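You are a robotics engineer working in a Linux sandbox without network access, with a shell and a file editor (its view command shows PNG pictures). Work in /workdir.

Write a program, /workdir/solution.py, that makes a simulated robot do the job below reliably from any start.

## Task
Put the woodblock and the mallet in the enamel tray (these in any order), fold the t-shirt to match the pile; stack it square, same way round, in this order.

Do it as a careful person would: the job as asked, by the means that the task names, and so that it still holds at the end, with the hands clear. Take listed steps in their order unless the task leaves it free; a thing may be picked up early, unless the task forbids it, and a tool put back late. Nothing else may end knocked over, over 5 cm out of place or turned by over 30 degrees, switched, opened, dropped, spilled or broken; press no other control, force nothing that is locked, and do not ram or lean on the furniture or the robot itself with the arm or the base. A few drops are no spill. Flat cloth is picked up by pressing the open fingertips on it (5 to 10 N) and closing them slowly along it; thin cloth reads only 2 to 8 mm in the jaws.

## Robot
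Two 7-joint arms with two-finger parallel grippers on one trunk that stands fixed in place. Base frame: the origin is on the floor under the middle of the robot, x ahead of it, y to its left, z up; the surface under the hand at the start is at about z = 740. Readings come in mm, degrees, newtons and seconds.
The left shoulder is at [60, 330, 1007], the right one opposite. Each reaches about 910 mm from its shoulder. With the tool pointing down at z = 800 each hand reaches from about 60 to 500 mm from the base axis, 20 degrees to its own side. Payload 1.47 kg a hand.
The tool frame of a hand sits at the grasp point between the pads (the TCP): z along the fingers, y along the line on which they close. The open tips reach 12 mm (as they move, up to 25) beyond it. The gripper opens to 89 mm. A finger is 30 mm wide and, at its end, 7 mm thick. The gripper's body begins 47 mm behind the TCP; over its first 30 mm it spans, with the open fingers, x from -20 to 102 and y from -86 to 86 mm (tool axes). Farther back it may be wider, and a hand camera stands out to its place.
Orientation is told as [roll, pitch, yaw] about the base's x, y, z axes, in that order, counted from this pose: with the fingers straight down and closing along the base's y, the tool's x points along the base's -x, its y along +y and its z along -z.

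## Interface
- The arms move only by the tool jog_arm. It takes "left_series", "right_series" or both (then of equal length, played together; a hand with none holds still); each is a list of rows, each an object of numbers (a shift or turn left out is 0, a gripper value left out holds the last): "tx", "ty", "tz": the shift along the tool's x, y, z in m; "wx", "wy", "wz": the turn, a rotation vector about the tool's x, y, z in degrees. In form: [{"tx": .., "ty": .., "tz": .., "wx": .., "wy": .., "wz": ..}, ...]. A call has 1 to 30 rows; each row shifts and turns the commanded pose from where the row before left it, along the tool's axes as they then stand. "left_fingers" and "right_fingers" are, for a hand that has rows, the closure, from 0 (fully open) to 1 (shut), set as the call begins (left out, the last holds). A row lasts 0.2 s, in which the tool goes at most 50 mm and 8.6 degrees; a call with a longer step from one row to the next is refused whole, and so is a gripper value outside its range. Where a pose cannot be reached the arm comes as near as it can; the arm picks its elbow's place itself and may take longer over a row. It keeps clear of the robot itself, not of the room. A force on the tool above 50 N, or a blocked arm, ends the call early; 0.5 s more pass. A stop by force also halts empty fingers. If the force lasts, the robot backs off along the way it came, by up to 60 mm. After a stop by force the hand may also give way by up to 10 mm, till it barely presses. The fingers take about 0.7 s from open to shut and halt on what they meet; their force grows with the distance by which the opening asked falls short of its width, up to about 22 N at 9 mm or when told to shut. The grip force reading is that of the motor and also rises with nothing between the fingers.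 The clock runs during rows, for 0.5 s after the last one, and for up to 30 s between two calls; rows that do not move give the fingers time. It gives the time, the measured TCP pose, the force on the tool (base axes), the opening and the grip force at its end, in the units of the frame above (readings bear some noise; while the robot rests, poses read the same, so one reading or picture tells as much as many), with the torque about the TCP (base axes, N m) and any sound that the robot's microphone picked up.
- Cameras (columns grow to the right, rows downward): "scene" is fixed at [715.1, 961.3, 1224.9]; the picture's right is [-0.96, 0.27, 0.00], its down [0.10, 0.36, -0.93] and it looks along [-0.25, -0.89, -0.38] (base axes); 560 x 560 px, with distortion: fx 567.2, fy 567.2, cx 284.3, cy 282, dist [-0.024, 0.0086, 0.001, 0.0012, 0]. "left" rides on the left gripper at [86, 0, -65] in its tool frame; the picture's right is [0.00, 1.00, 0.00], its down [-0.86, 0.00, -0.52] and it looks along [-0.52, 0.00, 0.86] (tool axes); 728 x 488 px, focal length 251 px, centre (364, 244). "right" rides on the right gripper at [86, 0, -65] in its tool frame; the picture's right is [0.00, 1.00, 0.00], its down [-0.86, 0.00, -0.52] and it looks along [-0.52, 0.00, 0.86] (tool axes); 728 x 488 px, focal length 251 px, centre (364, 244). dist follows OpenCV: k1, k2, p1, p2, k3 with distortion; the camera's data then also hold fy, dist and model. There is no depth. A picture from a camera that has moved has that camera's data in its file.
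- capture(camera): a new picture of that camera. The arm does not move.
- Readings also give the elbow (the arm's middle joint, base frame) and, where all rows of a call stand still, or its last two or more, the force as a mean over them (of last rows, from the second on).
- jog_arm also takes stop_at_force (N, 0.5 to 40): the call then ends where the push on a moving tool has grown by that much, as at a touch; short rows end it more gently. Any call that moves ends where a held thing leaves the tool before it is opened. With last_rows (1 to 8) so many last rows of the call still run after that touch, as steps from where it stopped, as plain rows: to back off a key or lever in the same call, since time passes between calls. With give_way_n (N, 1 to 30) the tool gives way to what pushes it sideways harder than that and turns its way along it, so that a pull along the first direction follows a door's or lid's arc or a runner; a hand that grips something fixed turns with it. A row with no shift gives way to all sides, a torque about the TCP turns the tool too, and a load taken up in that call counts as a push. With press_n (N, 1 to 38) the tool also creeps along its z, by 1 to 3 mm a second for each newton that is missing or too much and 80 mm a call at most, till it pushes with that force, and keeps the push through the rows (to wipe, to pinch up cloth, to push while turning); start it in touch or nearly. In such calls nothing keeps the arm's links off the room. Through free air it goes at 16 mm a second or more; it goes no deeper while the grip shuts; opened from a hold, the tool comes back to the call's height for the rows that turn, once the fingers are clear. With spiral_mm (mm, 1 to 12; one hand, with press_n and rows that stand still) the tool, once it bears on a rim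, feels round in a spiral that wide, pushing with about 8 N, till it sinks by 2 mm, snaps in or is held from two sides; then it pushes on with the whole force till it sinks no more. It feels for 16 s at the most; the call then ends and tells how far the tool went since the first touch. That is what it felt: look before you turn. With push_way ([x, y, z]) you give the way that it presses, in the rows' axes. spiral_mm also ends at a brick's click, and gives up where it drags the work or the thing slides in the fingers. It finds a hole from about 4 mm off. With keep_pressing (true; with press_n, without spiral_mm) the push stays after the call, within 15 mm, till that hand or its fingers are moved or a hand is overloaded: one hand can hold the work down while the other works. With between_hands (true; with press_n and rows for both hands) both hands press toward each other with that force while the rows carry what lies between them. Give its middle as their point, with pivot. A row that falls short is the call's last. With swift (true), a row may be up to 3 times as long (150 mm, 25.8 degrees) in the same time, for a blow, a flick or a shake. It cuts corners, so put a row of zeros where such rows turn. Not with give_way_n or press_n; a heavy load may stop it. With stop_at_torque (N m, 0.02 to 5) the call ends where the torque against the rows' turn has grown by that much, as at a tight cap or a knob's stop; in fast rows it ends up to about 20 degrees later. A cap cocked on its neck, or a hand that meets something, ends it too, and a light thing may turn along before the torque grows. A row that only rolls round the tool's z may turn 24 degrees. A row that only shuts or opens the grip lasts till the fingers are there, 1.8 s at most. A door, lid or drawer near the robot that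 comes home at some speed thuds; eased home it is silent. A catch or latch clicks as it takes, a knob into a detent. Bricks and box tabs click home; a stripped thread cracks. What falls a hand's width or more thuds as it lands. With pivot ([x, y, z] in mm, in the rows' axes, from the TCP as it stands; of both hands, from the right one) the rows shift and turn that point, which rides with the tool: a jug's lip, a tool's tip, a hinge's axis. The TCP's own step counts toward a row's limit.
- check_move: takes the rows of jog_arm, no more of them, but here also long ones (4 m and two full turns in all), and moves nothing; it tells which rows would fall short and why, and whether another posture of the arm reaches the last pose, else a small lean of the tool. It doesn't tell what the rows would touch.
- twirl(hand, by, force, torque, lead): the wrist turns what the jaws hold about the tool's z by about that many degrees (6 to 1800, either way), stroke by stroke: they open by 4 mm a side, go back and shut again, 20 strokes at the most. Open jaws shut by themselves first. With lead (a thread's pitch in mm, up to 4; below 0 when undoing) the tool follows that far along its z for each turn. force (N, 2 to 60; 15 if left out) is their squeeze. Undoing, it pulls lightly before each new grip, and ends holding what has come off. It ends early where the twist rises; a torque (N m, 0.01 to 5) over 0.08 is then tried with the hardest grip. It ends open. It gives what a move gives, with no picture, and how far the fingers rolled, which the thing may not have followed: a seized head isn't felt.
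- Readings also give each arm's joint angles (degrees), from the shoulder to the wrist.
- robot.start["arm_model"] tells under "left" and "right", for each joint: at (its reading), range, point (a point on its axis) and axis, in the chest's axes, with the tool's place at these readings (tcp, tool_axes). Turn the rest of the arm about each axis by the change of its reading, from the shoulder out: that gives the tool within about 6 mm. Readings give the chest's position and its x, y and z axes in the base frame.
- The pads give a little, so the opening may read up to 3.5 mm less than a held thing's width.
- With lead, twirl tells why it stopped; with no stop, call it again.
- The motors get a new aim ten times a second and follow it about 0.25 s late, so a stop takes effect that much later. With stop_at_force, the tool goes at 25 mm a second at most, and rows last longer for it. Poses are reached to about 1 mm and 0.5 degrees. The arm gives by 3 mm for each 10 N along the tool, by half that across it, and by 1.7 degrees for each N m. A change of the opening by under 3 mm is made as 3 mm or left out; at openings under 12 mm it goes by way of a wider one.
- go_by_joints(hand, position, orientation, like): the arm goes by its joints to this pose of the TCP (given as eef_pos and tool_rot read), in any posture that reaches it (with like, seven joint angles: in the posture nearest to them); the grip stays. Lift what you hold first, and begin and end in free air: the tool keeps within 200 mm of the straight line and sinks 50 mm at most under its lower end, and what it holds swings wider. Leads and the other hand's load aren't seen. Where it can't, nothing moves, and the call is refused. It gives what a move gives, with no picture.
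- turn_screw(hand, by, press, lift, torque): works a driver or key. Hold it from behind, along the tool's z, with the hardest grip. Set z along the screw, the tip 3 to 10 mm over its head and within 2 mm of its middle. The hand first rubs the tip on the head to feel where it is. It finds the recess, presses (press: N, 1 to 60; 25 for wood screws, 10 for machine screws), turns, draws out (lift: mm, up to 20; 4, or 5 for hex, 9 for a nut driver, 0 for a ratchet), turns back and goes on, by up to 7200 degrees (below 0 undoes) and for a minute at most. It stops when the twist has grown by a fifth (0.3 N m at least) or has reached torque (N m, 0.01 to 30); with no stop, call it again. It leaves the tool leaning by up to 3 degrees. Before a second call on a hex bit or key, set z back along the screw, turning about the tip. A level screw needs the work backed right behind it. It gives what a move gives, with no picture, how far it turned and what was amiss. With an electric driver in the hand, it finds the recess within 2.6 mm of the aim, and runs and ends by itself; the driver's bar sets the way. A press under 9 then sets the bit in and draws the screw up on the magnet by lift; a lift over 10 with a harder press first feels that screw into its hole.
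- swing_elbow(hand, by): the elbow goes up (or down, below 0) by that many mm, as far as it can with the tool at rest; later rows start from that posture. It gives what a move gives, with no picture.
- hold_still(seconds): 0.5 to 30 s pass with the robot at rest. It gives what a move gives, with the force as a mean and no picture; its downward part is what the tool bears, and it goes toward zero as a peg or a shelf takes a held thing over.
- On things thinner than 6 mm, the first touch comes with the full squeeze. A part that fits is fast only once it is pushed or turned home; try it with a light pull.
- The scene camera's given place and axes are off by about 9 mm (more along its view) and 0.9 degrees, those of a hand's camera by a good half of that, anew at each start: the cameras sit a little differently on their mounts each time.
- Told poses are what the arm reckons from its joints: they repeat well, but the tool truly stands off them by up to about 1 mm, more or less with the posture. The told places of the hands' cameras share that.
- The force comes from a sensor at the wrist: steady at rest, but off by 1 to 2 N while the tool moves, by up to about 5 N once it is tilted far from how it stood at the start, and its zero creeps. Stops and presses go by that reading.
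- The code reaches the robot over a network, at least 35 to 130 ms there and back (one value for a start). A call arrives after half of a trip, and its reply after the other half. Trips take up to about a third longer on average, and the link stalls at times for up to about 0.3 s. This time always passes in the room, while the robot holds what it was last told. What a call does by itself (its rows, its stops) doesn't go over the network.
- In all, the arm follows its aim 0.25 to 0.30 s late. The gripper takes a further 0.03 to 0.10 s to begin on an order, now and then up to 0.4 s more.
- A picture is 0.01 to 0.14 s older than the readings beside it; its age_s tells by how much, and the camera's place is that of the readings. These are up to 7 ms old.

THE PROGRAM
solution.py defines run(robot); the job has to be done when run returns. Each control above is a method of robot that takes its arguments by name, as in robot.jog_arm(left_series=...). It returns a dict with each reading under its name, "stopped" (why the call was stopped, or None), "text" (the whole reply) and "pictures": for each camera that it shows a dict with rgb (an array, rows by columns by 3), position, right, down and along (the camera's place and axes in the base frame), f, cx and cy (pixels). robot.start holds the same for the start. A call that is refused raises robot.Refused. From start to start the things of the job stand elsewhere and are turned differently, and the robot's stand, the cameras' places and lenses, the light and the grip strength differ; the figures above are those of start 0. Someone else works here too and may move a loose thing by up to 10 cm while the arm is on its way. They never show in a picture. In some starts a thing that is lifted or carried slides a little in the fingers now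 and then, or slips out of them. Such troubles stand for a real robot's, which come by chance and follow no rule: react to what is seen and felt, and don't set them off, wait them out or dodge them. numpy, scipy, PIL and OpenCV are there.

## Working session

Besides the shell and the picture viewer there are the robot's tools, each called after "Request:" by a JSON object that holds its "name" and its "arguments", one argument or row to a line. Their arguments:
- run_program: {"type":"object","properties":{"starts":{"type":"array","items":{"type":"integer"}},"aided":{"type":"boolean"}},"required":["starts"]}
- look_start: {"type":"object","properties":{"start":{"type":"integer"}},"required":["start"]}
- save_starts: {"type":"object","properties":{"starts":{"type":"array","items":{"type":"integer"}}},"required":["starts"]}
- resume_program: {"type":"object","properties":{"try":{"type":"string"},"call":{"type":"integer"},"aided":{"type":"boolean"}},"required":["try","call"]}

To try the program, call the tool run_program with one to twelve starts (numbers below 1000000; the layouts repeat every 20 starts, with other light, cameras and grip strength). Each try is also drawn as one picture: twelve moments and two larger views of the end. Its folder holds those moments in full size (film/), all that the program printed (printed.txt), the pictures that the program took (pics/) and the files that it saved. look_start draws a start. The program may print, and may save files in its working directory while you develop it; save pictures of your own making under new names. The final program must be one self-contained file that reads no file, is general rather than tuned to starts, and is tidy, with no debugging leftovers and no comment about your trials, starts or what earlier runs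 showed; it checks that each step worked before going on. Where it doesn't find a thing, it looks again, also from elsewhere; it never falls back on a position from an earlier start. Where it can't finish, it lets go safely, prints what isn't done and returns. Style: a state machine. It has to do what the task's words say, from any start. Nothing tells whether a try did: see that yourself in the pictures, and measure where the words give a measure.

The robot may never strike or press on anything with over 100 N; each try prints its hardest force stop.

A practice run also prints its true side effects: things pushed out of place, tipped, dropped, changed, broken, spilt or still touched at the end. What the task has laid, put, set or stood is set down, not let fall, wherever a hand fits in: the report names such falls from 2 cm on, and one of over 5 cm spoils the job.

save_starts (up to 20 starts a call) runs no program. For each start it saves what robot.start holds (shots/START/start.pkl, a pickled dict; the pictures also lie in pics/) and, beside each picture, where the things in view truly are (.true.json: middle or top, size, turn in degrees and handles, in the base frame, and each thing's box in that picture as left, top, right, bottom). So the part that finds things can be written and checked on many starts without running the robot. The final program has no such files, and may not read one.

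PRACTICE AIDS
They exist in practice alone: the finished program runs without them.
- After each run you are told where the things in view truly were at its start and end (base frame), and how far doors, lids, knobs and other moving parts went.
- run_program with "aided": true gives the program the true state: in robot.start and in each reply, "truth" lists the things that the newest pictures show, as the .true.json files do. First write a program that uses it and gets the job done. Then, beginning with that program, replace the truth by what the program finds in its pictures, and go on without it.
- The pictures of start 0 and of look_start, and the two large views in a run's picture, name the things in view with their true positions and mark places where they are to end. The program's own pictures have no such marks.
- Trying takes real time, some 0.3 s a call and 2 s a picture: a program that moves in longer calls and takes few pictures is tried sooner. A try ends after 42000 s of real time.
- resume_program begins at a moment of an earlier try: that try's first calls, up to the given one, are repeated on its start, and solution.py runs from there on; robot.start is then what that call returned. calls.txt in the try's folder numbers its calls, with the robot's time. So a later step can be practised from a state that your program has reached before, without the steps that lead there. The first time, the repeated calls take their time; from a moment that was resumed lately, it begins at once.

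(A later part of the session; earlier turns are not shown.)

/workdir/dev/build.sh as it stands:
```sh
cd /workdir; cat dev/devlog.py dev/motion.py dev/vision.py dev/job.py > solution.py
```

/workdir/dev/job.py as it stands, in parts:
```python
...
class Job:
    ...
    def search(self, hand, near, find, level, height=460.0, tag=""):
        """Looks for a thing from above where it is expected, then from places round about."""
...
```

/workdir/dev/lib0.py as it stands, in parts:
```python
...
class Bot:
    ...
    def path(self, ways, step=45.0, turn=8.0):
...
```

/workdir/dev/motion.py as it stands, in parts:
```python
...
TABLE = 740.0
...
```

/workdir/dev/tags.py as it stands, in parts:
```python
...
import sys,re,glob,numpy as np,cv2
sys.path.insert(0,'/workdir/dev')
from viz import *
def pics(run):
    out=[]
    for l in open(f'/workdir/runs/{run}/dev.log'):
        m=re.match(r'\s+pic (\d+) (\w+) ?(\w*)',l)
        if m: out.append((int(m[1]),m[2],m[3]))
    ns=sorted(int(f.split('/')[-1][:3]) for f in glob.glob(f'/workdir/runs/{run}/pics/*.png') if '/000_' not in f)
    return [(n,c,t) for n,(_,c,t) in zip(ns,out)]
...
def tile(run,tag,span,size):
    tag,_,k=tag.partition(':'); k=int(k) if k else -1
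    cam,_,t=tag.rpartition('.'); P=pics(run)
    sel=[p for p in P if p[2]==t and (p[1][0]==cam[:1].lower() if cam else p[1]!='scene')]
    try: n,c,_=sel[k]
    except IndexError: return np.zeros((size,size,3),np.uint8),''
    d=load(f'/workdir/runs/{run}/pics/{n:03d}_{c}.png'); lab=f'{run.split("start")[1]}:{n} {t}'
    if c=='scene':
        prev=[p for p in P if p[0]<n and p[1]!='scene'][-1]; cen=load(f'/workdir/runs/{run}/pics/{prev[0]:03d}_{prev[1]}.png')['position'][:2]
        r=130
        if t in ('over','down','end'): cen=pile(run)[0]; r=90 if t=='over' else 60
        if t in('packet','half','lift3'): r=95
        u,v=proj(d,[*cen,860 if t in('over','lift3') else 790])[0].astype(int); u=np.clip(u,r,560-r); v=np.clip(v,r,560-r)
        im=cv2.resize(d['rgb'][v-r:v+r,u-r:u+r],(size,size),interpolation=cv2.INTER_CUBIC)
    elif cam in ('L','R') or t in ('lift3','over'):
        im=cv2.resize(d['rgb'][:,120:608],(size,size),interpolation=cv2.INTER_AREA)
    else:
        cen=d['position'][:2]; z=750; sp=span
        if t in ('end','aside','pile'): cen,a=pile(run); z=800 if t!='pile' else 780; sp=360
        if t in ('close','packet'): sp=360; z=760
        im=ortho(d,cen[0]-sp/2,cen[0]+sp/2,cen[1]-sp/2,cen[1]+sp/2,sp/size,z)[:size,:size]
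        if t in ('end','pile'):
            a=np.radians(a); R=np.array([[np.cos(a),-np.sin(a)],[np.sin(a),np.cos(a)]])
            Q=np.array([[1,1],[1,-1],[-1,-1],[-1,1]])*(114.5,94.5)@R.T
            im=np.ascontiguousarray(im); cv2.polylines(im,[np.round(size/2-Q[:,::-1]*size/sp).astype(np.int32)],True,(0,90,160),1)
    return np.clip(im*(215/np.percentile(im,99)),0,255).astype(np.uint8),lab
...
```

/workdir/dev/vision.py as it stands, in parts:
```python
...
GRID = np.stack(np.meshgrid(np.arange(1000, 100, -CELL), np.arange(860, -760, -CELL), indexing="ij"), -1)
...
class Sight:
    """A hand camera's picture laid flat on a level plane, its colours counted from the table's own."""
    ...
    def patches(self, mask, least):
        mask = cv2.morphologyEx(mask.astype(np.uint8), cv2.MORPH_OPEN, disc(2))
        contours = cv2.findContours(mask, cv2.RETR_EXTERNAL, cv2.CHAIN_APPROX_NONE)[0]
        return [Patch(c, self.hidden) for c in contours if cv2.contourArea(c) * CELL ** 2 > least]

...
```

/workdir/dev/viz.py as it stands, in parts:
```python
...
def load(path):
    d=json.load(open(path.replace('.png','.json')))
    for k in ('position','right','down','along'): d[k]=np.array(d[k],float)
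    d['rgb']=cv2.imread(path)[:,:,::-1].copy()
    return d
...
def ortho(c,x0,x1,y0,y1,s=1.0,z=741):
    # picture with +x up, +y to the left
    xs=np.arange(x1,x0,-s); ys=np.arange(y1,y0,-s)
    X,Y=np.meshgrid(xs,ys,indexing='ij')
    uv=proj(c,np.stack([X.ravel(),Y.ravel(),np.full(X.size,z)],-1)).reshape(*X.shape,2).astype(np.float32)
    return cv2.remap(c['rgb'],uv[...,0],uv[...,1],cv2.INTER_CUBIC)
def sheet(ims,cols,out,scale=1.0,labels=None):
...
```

```bash
cd /workdir; sed -n 268,302p dev/job.py; cat dev/mock2.py | head -115; cat dev/viz.py
```

```text
        """Decides from the shirt's outline how far it is from lying flat on its face."""
        self.resume = self.inspect
        shirt = self.see_shirt("inspect")
        hem = find_hem(shirt) if shirt.area > 60000 else None
        log("   shirt", f"area {shirt.area:.0f} print {len(self.sight.printed(shirt)) * 4}", hem and (np.round(hem[0].origin), round(heading(hem[0].up)), round(hem[1]), round(hem[0].local(shirt.rim)[0].max())))  #DEV
        if hem is None:
            return self.open_by_tips
        self.frame, self.hem_width = hem
        self.face_up = len(self.sight.printed(shirt)) * CELL ** 2 > 1400
        collar = collar_middle(shirt, self.frame)
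        if self.face_up or collar is None or self.frame.local(collar)[0] < 385 or shirt.area < 118000:
            return self.lay_by_hem
        self.frame = Frame(self.frame.origin, collar - self.frame.origin)
        self.length, self.folded = float(self.frame.local(collar)[0]), []
        return self.plan_side()

    def open_by_tips(self):
        """Lifts the shirt by the two ends that stick out farthest, stretches it and lays it down on its face."""
        tips = far_tips(self.shirt.rim)
        middle = self.shirt.points.mean(0)
        grips = [self.shirt.points[np.linalg.norm(self.shirt.points - tip, axis=1) < 42].mean(0) for tip in tips]
        log("   tips", np.round(tips).tolist(), np.round(grips).tolist())  #DEV
        x, y = self.near + 15, self.lane
        hanging = (x + 220, y)

        def laying(half, away):
            way = ((110, 1090), (140, 1030), (400, 790), (435, 765)) if away else ((480, 1090), (440, 1030), (170, 790), (135, 765))
            return [pair((x + u, y), half, z, 180) for u, z in way]

        lifting = [pair(middle, 115, 900, 180, (8, 8), 100), pair(hanging, 180, 1150, 180)]
        self.pinch({h: pose(g, TABLE, SIDE[h] * 180, (0, -8 * SIDE[h])) for h, g in zip(HANDS, grips)}, 45,
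                   lifting + laying(220, True) + lifting[1:] + laying(220, False))
        self.carry(chain(lifting), "lift")
        half = self.stretch(lambda half: pair(hanging, half, 1150, 180), 180, 250, 1.6)
        away = print_in_view(self.picture("right")) > 2500
"""Scripted flat-world mock, only to catch Python errors and gross sign errors."""
import pickle, json, numpy as np, sys, cv2, os, time
from scipy.spatial.transform import Rotation as Rot
D=np.diag([-1.,1,-1])
def R2(a): a=np.radians(a); return np.array([[np.cos(a),-np.sin(a)],[np.sin(a),np.cos(a)]])
def rect(c,a,l,w): return np.array([[l,w],[l,-w],[-l,-w],[-l,w]])/2@R2(a).T+np.array(c[:2])
TAB=np.array([170,165,160.])
def col(r,b,l=1.0): return TAB*np.exp([r,0,b])*l
YEL=col(.27,-.75); PUR=col(.4,.2,.7)
FLAT=np.array([(0,157),(260,157),(250,215),(330,235),(385,150),(405,70),(425,57),(410,0)],float); FLAT=np.vstack([FLAT,FLAT[-2::-1]*(1,-1)])
STRIP=np.array([(0,92),(395,92),(405,70),(425,57),(410,0)],float); STRIP=np.vstack([STRIP,STRIP[-2::-1]*(1,-1)])
class Mock:
    class Refused(Exception): pass
    def __init__(s,n):
        s.start=pickle.load(open(f'/workdir/shots/{n}/start.pkl','rb'))
        T={}
        for c in ('scene','right','left'):
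            for t in json.load(open(f'/workdir/shots/{n}/pics/000_{c}.true.json'))['things']:
                if 'folded' in t['name'] and t['centre'][2]<760: continue
                T[t['name']]=t
        s.T=T; s.start['truth']=list(T.values())
        s.p={h:np.array(s.start[h+'_eef_pos']) for h in ('left','right')}
        s.R={h:Rot.from_euler('xyz',s.start[h+'_tool_rot'],degrees=True).as_matrix()@D for h in s.p}
        s.w={h:88.8 for h in s.p}; s.t=0; s.n=0; s.calls=0
        heap=np.array(T['yellow t-shirt']['centre'][:2]); s.edge=200+50*round((heap[0]-440)/50)
        s.tools={k:[np.array(T[k]['centre'][:2],float),T[k].get('yaw',0)] for k in ('woodblock','mallet')}
        s.shirt=[(rect(heap,10,160,300),YEL)]; s.held=None; s.err=np.array([4.,-3.])
        s.trace=[]
    def reply(s):
        r=dict(s.start); r['time']=s.t; r['stopped']=None; r['text']=''
        for h in s.p:
            r[h+'_eef_pos']=s.p[h].tolist(); r[h+'_tool_rot']=Rot.from_matrix(s.R[h]@D).as_euler('xyz',degrees=True).tolist(); r[h+'_grip_width']=round(s.w[h],1)
            tip=s.p[h]+(25 if s.w[h]<70 else 12)*s.R[h][:,2]
            r[h+'_wrist_force']=[0,0,max(0,(744-tip[2])*1.2)]
        return r
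    def jog_arm(s,**k):
        ns=set(); s.calls+=1
        for h in s.p:
            rows=k.get(h+'_series')
            if rows is None:
                assert h+'_fingers' not in k; continue
            ns.add(len(rows)); assert 1<=len(rows)<=30
            if h+'_fingers' in k:
                w=max(4,89*(1-k[h+'_fingers']))
                if h=='left':
                    if w<10 and s.p[h][2]<800 and not s.held:
                        for name,(c,a) in s.tools.items():
                            if np.linalg.norm(c-s.p[h][:2])<35:
                                yaw=np.degrees(np.arctan2(*s.R[h][1::-1,0])); s.held=(name,R2(-yaw)@(c-s.p[h][:2]),a-yaw)
                    if w>30: s.held=None
                    if s.held: w=19
                s.w[h]=w
            for r in rows:
                t=np.array([r.get(a,0) for a in ('tx','ty','tz')])*1000; w=np.array([r.get(a,0) for a in ('wx','wy','wz')])
                assert np.linalg.norm(t)<=50 and np.linalg.norm(w)<=8.6,(t,w)
                s.p[h]=s.p[h]+s.R[h]@t; s.R[h]=s.R[h]@Rot.from_rotvec(w,degrees=True).as_matrix()
                s.trace.append((s.calls,h,s.p[h].copy(),s.R[h].copy()))
            if h=='left' and s.held:
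                yaw=np.degrees(np.arctan2(*s.R[h][1::-1,0])); s.tools[s.held[0]]=[s.p[h][:2]+R2(yaw)@s.held[1],s.held[2]+yaw]
        assert len(ns)==1
        s.t+=0.2*ns.pop()+0.6
        return s.reply()
    def hold_still(s,seconds): s.t+=seconds; return s.reply()
    def swing_elbow(s,hand,by): return s.reply()
    def capture(s,camera):
        s.n+=1
        if camera=='scene': return {'truth':list(s.T.values()),'pictures':{camera:s.start['pictures'][camera]}}
        R=s.R[camera]; c=dict(position=s.p[camera]+R@(86,0,-65),right=R@(0,1,0),down=R@(-.857,0,-.515),along=R@(-.515,0,.857),f=251.,cx=364.,cy=244.)
        eye=c['position']+s.err[0]*c['right']+s.err[1]*c['down']
        im=np.zeros((488,728,3),np.uint8); im[:]=col(.26,-.23,.6)
        def poly(P,z,colour):
            Q=[];
            for a,b in zip(P,np.roll(P,-1,0)): Q+=[a+(b-a)*t for t in np.linspace(0,1,8,endpoint=False)]
            P=np.c_[Q,np.full(len(Q),z)]-eye; d=np.maximum(P@c['along'],20)
            cv2.fillPoly(im,[np.round(16*np.c_[364+251*(P@c['right'])/d,244+251*(P@c['down'])/d]).astype(np.int32)],tuple(map(float,np.clip(colour,0,255))),cv2.LINE_AA,4)
        poly(rect((s.edge+330,50),0,660,1500),740,TAB)
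        t=s.T['tray']; tc=t.get('centre',t.get('top')); ta=t.get('yaw',0)+(90 if t['size'][0]<t['size'][1] else 0)
        poly(rect(tc,ta,240,150),765,TAB*1.45); poly(rect(tc,ta,226,136),765,TAB*1.1)
        for P,k in s.shirt: poly(P,744,k)
        (b,a)=s.tools['woodblock']; poly(rect(b,a,80,54),760,col(.32,-.13))
        (b,a)=s.tools['mallet']; poly(rect(b,a,154,20),760,col(.41,-.5)); poly(rect(b+R2(a)@(52,0),a,50,50),760,col(.41,-.5))
        p=s.T['folded yellow t-shirt']; pa=(p['yaw']+45)%90-45
        poly(rect(p['centre'],pa,216,184),780,YEL); poly(rect(np.array(p['centre'][:2])+R2(pa)@(-50,0),pa,70,40),780,PUR)
        c['rgb']=im; s.lastim=im
        return {'truth':list(s.T.values()),'pictures':{camera:c}}
def test(n,override=None):
    G={}; exec(open('/workdir/solution.py').read(),G); G['log']=lambda *a: print(*a) if VERB or not str(a[0]).startswith('[') else None
    m=Mock(n); J=G['Job']; A=n not in (4,5,8,10,15,18)
    if override: G['VARIANTS'][n].update(override)
    def put(P,o,a): return P@R2(a).T+o
    def after(name,fn):
        old=getattr(J,name)
        def new(self,*a,**k):
            r=old(self,*a,**k); fn(self); return r
        new.__name__=name; setattr(J,name,new)
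    def s1(j): m.shirt=[(put(FLAT,(m.edge+450,j.lane),183),YEL)]+([(rect((m.edge+200,j.lane),0,90,40),PUR)] if A else [])
    def s2(j): m.fr=((m.edge+50,j.lane),2) if A else ((m.edge+450,j.lane),181); m.shirt=[(put(FLAT,*m.fr),YEL)]
    def s3(j): m.shirt=[(put(STRIP,*m.fr),YEL)]
    after('open_by_tips',s1); after('lay_by_hem',s2); after('fold_sides',s3)
    if not A:
        def s1b(j): m.shirt=[(put(FLAT*(0.85,1),(m.edge+450,j.lane),183),YEL)]
        after('open_by_tips',s1b)
    old=J.see_packet
    def sp(self,way,tag):
        m.shirt=[(rect(self.last_seen,np.degrees(np.arctan2(way[1],way[0])),220,184),YEL)]; return old(self,way,tag)
    J.see_packet=sp
    t=time.time(); G['run'](m); print('robot time',round(m.t),'calls',m.calls,'pics',m.n,'cpu',round(time.time()-t)); return m
VERB=False
if __name__=='__main__':
    os.chdir('/tmp'); VERB='-v' in sys.argv
    for n in sys.argv[1:]:
        if n!='-v': test(int(n))
import json, numpy as np, cv2
def load(path):
    d=json.load(open(path.replace('.png','.json')))
    for k in ('position','right','down','along'): d[k]=np.array(d[k],float)
    d['rgb']=cv2.imread(path)[:,:,::-1].copy()
    return d
def proj(c,P):
    P=np.atleast_2d(np.asarray(P,float))-c['position']
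    z=P@c['along']
    return np.stack([c['cx']+c['f']*(P@c['right'])/z,c['cy']+c['f']*(P@c['down'])/z],-1)
def ortho(c,x0,x1,y0,y1,s=1.0,z=741):
    # picture with +x up, +y to the left
    xs=np.arange(x1,x0,-s); ys=np.arange(y1,y0,-s)
    X,Y=np.meshgrid(xs,ys,indexing='ij')
    uv=proj(c,np.stack([X.ravel(),Y.ravel(),np.full(X.size,z)],-1)).reshape(*X.shape,2).astype(np.float32)
    return cv2.remap(c['rgb'],uv[...,0],uv[...,1],cv2.INTER_CUBIC)
def sheet(ims,cols,out,scale=1.0,labels=None):
    ims=[cv2.resize(i,None,fx=scale,fy=scale,interpolation=cv2.INTER_AREA) if scale!=1 else i.copy() for i in ims]
    h=max(i.shape[0] for i in ims); w=max(i.shape[1] for i in ims)
    rows=(len(ims)+cols-1)//cols
    M=np.zeros((h*rows,w*cols,3),np.uint8)
    for k,i in enumerate(ims):
        i=np.ascontiguousarray(i)
        if labels: cv2.putText(i,str(labels[k]),(3,14),0,0.45,(0,255,255),1)
        M[(k//cols)*h:(k//cols)*h+i.shape[0],(k%cols)*w:(k%cols)*w+i.shape[1]]=i
    cv2.imwrite(out,M[:,:,::-1])
```

```bash
cd /workdir; for s in 35 38 46 50 51; do echo "--- $s"; grep -nE "error|not found|tool |tray|pic .* left|== (put|check_tools)" runs/009_start$s/dev.log | head -22 | cut -c1-170; done; ls runs/009_start35/pics | head -30
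```

```text
--- 35
3:   pic 4 left 
5:   pic 8 left 
7:   error {'left': [-4.6, -1.8, 3.6], 'right': [1.1, 7.5, -19.5]} edge 254.0 heap [508.  48.]
8:== check_tools
9:   pic 12 left 
10:   tray [450. 460.] 14 {'name': 'tray', 'top': [451.0, 459.0, 744.0], 'size': [144.0, 234.0], 'yaw': -76.0} {'woodblock': ([325.0, 289.0], np.False_), 'mallet': ([485.
11:== put_away
12:   pic 14 left 
13:   not found from 344.5606994628906 289.43280029296875
14:   pic 16 left 
15:   tool woodblock [322. 289.] 113 [[320.0, 288.0, 765.0], 24.0]
17:   STOP left [398 482 764 194   0   0] [398 482 771 194   0   0] stopped in row 12 (left hand): the force on the tool changed by as much as was asked; the 
19:== check_tools
20:   pic 26 left 
21:   tray [450. 460.] 14 {'name': 'tray', 'top': [451.0, 459.0, 744.0], 'size': [144.0, 234.0], 'yaw': -76.0} {'woodblock': ([398.0, 484.0], np.True_), 'mallet': ([486.0
22:== put_away
23:   pic 28 left 
24:   tool mallet [488. 240.] -133 [[486.0, 243.0, 760.0], 136.0]
26:   STOP left [442 425 741 194   0   0] [442 425 747 194   0   0] stopped in row 12 (left hand): the force on the tool changed by as much as was asked; the 
28:== check_tools
29:   pic 38 left 
30:   tray [450. 460.] 14 {'name': 'tray', 'top': [451.0, 459.0, 744.0], 'size': [144.0, 234.0], 'yaw': -76.0} {'woodblock': ([398.0, 483.0], np.True_), 'mallet': ([460.0
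--- 38
4:   pic 4 left 
6:   pic 8 left 
8:   error {'left': [-3.6, 2.0, -13.3], 'right': [1.9, 4.6, 0.0]} edge 200.0 heap [447.  94.]
9:== check_tools
10:   pic 12 left 
11:   tray [429. 550.] -4 {'name': 'tray', 'top': [432.0, 548.0, 744.0], 'size': [144.0, 234.0], 'yaw': -93.0} {'woodblock': ([331.0, 336.0], np.False_), 'mallet': ([478.
12:== put_away
13:   pic 14 left 
14:   not found from 350.7415771484375 335.7864990234375
15:   pic 16 left 
16:   tool woodblock [329. 333.] 58 [[328.0, 335.0, 765.0], 148.0]
18:   STOP left [386 587 764 176   0   0] [386 586 771 176   0   0] stopped in row 12 (left hand): the force on the tool changed by as much as was asked; the 
20:== check_tools
21:   pic 26 left 
22:   tray [429. 550.] -4 {'name': 'tray', 'top': [432.0, 548.0, 744.0], 'size': [144.0, 234.0], 'yaw': -93.0} {'woodblock': ([386.0, 588.0], np.True_), 'mallet': ([478.0
23:== put_away
24:   pic 28 left 
25:   tool mallet [478. 349.] -21 [[478.0, 352.0, 760.0], -111.0]
27:   STOP left [442 517 741 176   0   0] [442 516 747 176   0   0] stopped in row 12 (left hand): the force on the tool changed by as much as was asked; the 
29:== check_tools
30:   pic 38 left 
31:   tray [430. 548.] -4 {'name': 'tray', 'top': [432.0, 548.0, 744.0], 'size': [144.0, 234.0], 'yaw': -93.0} {'woodblock': ([387.0, 587.0], np.True_), 'mallet': ([427.0
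--- 46
3:   pic 4 left 
5:   pic 8 left 
7:   error {'left': [-9.7, 2.6, 4.1], 'right': [2.5, 10.0, -22.8]} edge 204.0 heap [437.  73.]
8:== check_tools
9:   pic 12 left 
10:   tray [377. 508.] 8 {'name': 'tray', 'top': [376.0, 508.0, 744.0], 'size': [144.0, 234.0], 'yaw': -83.0} {'woodblock': ([330.0, 287.0], np.False_), 'mallet': ([545.0
11:== put_away
12:   pic 14 left 
13:   not found from 350.44000244140625 287.08001708984375
14:   pic 16 left 
15:   tool woodblock [330. 284.] 171 [[327.0, 285.0, 765.0], -99.0]
17:   STOP left [327 536 764 188   0   0] [327 536 770 188   0   0] stopped in row 12 (left hand): the force on the tool changed by as much as was asked; the 
19:== check_tools
20:   pic 26 left 
21:   tray [375. 508.] 6 {'name': 'tray', 'top': [376.0, 508.0, 744.0], 'size': [144.0, 234.0], 'yaw': -83.0} {'woodblock': ([325.0, 538.0], np.True_), 'mallet': ([544.0,
22:== put_away
23:   pic 28 left 
24:   tool mallet [545. 317.] -38 [[545.0, 320.0, 760.0], -128.0]
26:   STOP left [394 478 741 186   0   0] [394 478 747 186   0   0] stopped in row 12 (left hand): the force on the tool changed by as much as was asked; the 
28:== check_tools
29:   pic 38 left 
30:   tray [375. 508.] 6 {'name': 'tray', 'top': [376.0, 508.0, 744.0], 'size': [144.0, 234.0], 'yaw': -83.0} {'woodblock': ([325.0, 537.0], np.True_), 'mallet': ([378.0,
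--- 50
4:   pic 4 left 
6:   pic 8 left 
8:   error {'left': [7.8, 2.1, 0.0], 'right': [3.1, -11.6, 0.0]} edge 256.0 heap [504.  84.]
9:== check_tools
10:   pic 12 left 
11:   tray [412. 515.] -6 {'name': 'tray', 'top': [415.0, 513.0, 744.0], 'size': [144.0, 234.0], 'yaw': -96.0} {'woodblock': ([347.0, 341.0], np.False_), 'mallet': ([574.
12:== put_away
13:   pic 14 left 
14:   not found from 367.1716613769531 341.2789611816406
15:   pic 16 left 
16:   tool woodblock [346. 341.] 103 [[347.0, 340.0, 765.0], 14.0]
18:   STOP left [371 554 764 174   0   0] [371 553 770 174   0   0] stopped in row 12 (left hand): the force on the tool changed by as much as was asked; the 
20:== check_tools
21:   pic 26 left 
22:   tray [412. 515.] -6 {'name': 'tray', 'top': [415.0, 513.0, 744.0], 'size': [144.0, 234.0], 'yaw': -96.0} {'woodblock': ([371.0, 557.0], np.True_), 'mallet': ([573.0
23:== put_away
24:   pic 28 left 
25:   tool mallet [577. 264.] 43 [[578.0, 264.0, 760.0], -46.0]
27:   STOP left [424 481 741 174   0   0] [425 481 748 174   0   0] stopped in row 12 (left hand): the force on the tool changed by as much as was asked; the 
29:== check_tools
30:   pic 38 left 
31:   tray [411. 514.] -8 {'name': 'tray', 'top': [415.0, 513.0, 744.0], 'size': [144.0, 234.0], 'yaw': -96.0} {'woodblock': ([371.0, 557.0], np.True_), 'mallet': ([408.0
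--- 51
4:   pic 4 left 
6:   pic 8 left 
8:   error {'left': [6.5, -2.8, 7.9], 'right': [-3.9, -1.0, 0.0]} edge 206.0 heap [438.  64.]
9:== check_tools
10:   pic 12 left 
11:   tray [456. 488.] -4 {'name': 'tray', 'top': [458.0, 485.0, 744.0], 'size': [144.0, 234.0], 'yaw': -93.0} {'woodblock': ([287.0, 294.0], np.False_), 'mallet': ([420.
12:== put_away
13:   pic 14 left 
14:   tool woodblock [284. 291.] 50 [[283.0, 291.0, 765.0], 140.0]
16:   STOP left [414 525 764 176   0   0] [414 524 774 176   0   0] stopped in row 11 (left hand): the force on the tool changed by as much as was asked; the 
18:== check_tools
19:   pic 24 left 
20:   tray [456. 488.] -4 {'name': 'tray', 'top': [458.0, 485.0, 744.0], 'size': [144.0, 234.0], 'yaw': -93.0} {'woodblock': ([237.0, 817.0], np.False_), 'mallet': ([421.
21:== put_away
22:   pic 26 left 
23:   tool woodblock [414. 525.] 177 [[412.0, 525.0, 769.0], 86.0]
25:   STOP left [414 525 764 176   0   0] [414 525 768 176   0   0] stopped in row 12 (left hand): the force on the tool changed by as much as was asked; the 
27:== check_tools
28:   pic 36 left 
29:   tray [456. 488.] -4 {'name': 'tray', 'top': [458.0, 484.0, 744.0], 'size': [144.0, 234.0], 'yaw': -93.0} {'woodblock': ([231.0, 819.0], np.False_), 'mallet': ([421.
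30:== put_away
31:   pic 38 left 
000_left.json
000_left.png
000_right.json
000_right.png
000_scene.json
000_scene.png
004_left.json
004_left.png
005_right.json
005_right.png
009_left.json
009_left.png
010_right.json
010_right.png
014_left.json
014_left.png
017_left.json
017_left.png
019_left.json
019_left.png
032_left.json
032_left.png
035_left.json
035_left.png
048_left.json
048_left.png
052_right.json
052_right.png
055_left.json
055_left.png
```

```bash
cd /workdir; cat > dev/wb.py <<'EOF'
import sys,re,glob; sys.path.insert(0,'/workdir/dev')
from viz import *
exec(open('dev/motion.py').read()); exec(open('dev/vision.py').read())
def pics(run):
    out=[]
    for l in open(f'/workdir/runs/{run}/dev.log'):
        m=re.match(r'\s+pic (\d+) (\w+) ?(\w*)',l)
        if m: out.append((int(m[1]),m[2],m[3]))
    ns=sorted(int(f.split('/')[-1][:3]) for f in glob.glob(f'/workdir/runs/{run}/pics/*.png') if '/000_' not in f)
    return {k:(n,c,t) for n,(k,c,t) in zip(ns,out)}
T=[]
for s,k,cen in ((35,14,(322,289)),(38,14,(329,333)),(46,14,(330,284)),(50,14,(346,341)),(51,24,(414,525)),(51,36,(414,525))):
    run=f'009_start{s}'; n,c,_=pics(run)[k]; d=load(f'runs/{run}/pics/{n:03d}_{c}.png')
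    e=eval(re.search(r'error (\{.*\})',open(f'runs/{run}/dev.log').read())[1])['left']
    S=Sight(d,np.array(e),TABLE+20)
    slope=-S.blue/np.maximum(S.red,.01)
    near=np.linalg.norm(GRID-cen,axis=2)<20
    print(s,k,'red',np.percentile(S.red[near],[10,50,90]).round(2),'blue',np.percentile(S.blue[near],[10,50,90]).round(2),'light',np.median(S.light[near]).round(2),'slope',np.percentile(slope[near],[10,50,90]).round(2), [(np.round(p.frame.origin).tolist(),round(p.length),round(p.width),p.whole) for p in S.patches(S.wood&(slope<.7)&(GRID[...,0]>258),1000)])
    r0,c0=int((1000-cen[0])/2),int((860-cen[1])/2)
    im=ortho(d,cen[0]-120,cen[0]+120,cen[1]-120,cen[1]+120,1,760)
    m=np.dstack([S.wood&(slope<.7),S.wood,S.hidden])[r0-60:r0+60,c0-60:c0+60].astype(np.uint8)*255
    T+= [np.clip(im*1.3,0,255).astype(np.uint8),cv2.resize(m,(240,240),interpolation=cv2.INTER_NEAREST)]
sheet(T,4,'/tmp/seq.png')
EOF
python3 dev/wb.py
```

```text
35 14 red [0.33 0.4  0.49] blue [-0.45 -0.28 -0.15] light -0.73 slope [0.47 0.68 0.92] [([321.0, 285.0], 83, 57, True)]
38 14 red [0.38 0.43 0.52] blue [-0.45 -0.29 -0.21] light -0.46 slope [0.54 0.69 0.94] [([335.0, 343.0], 57, 57, True)]
46 14 red [0.34 0.41 0.48] blue [-0.4  -0.28 -0.18] light -0.62 slope [0.5  0.68 0.88] [([328.0, 282.0], 83, 57, True)]
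50 14 red [0.33 0.4  0.5 ] blue [-0.47 -0.29 -0.16] light -0.6 slope [0.49 0.71 0.97] [([346.0, 340.0], 83, 56, True)]
51 24 red [0.32 0.38 0.51] blue [-0.34 -0.2  -0.14] light -0.34 slope [0.38 0.54 0.73] [([413.0, 528.0], 84, 66, True)]
51 36 red [0.31 0.37 0.5 ] blue [-0.31 -0.19 -0.14] light -0.38 slope [0.39 0.52 0.7 ] [([412.0, 528.0], 85, 64, True)]
```

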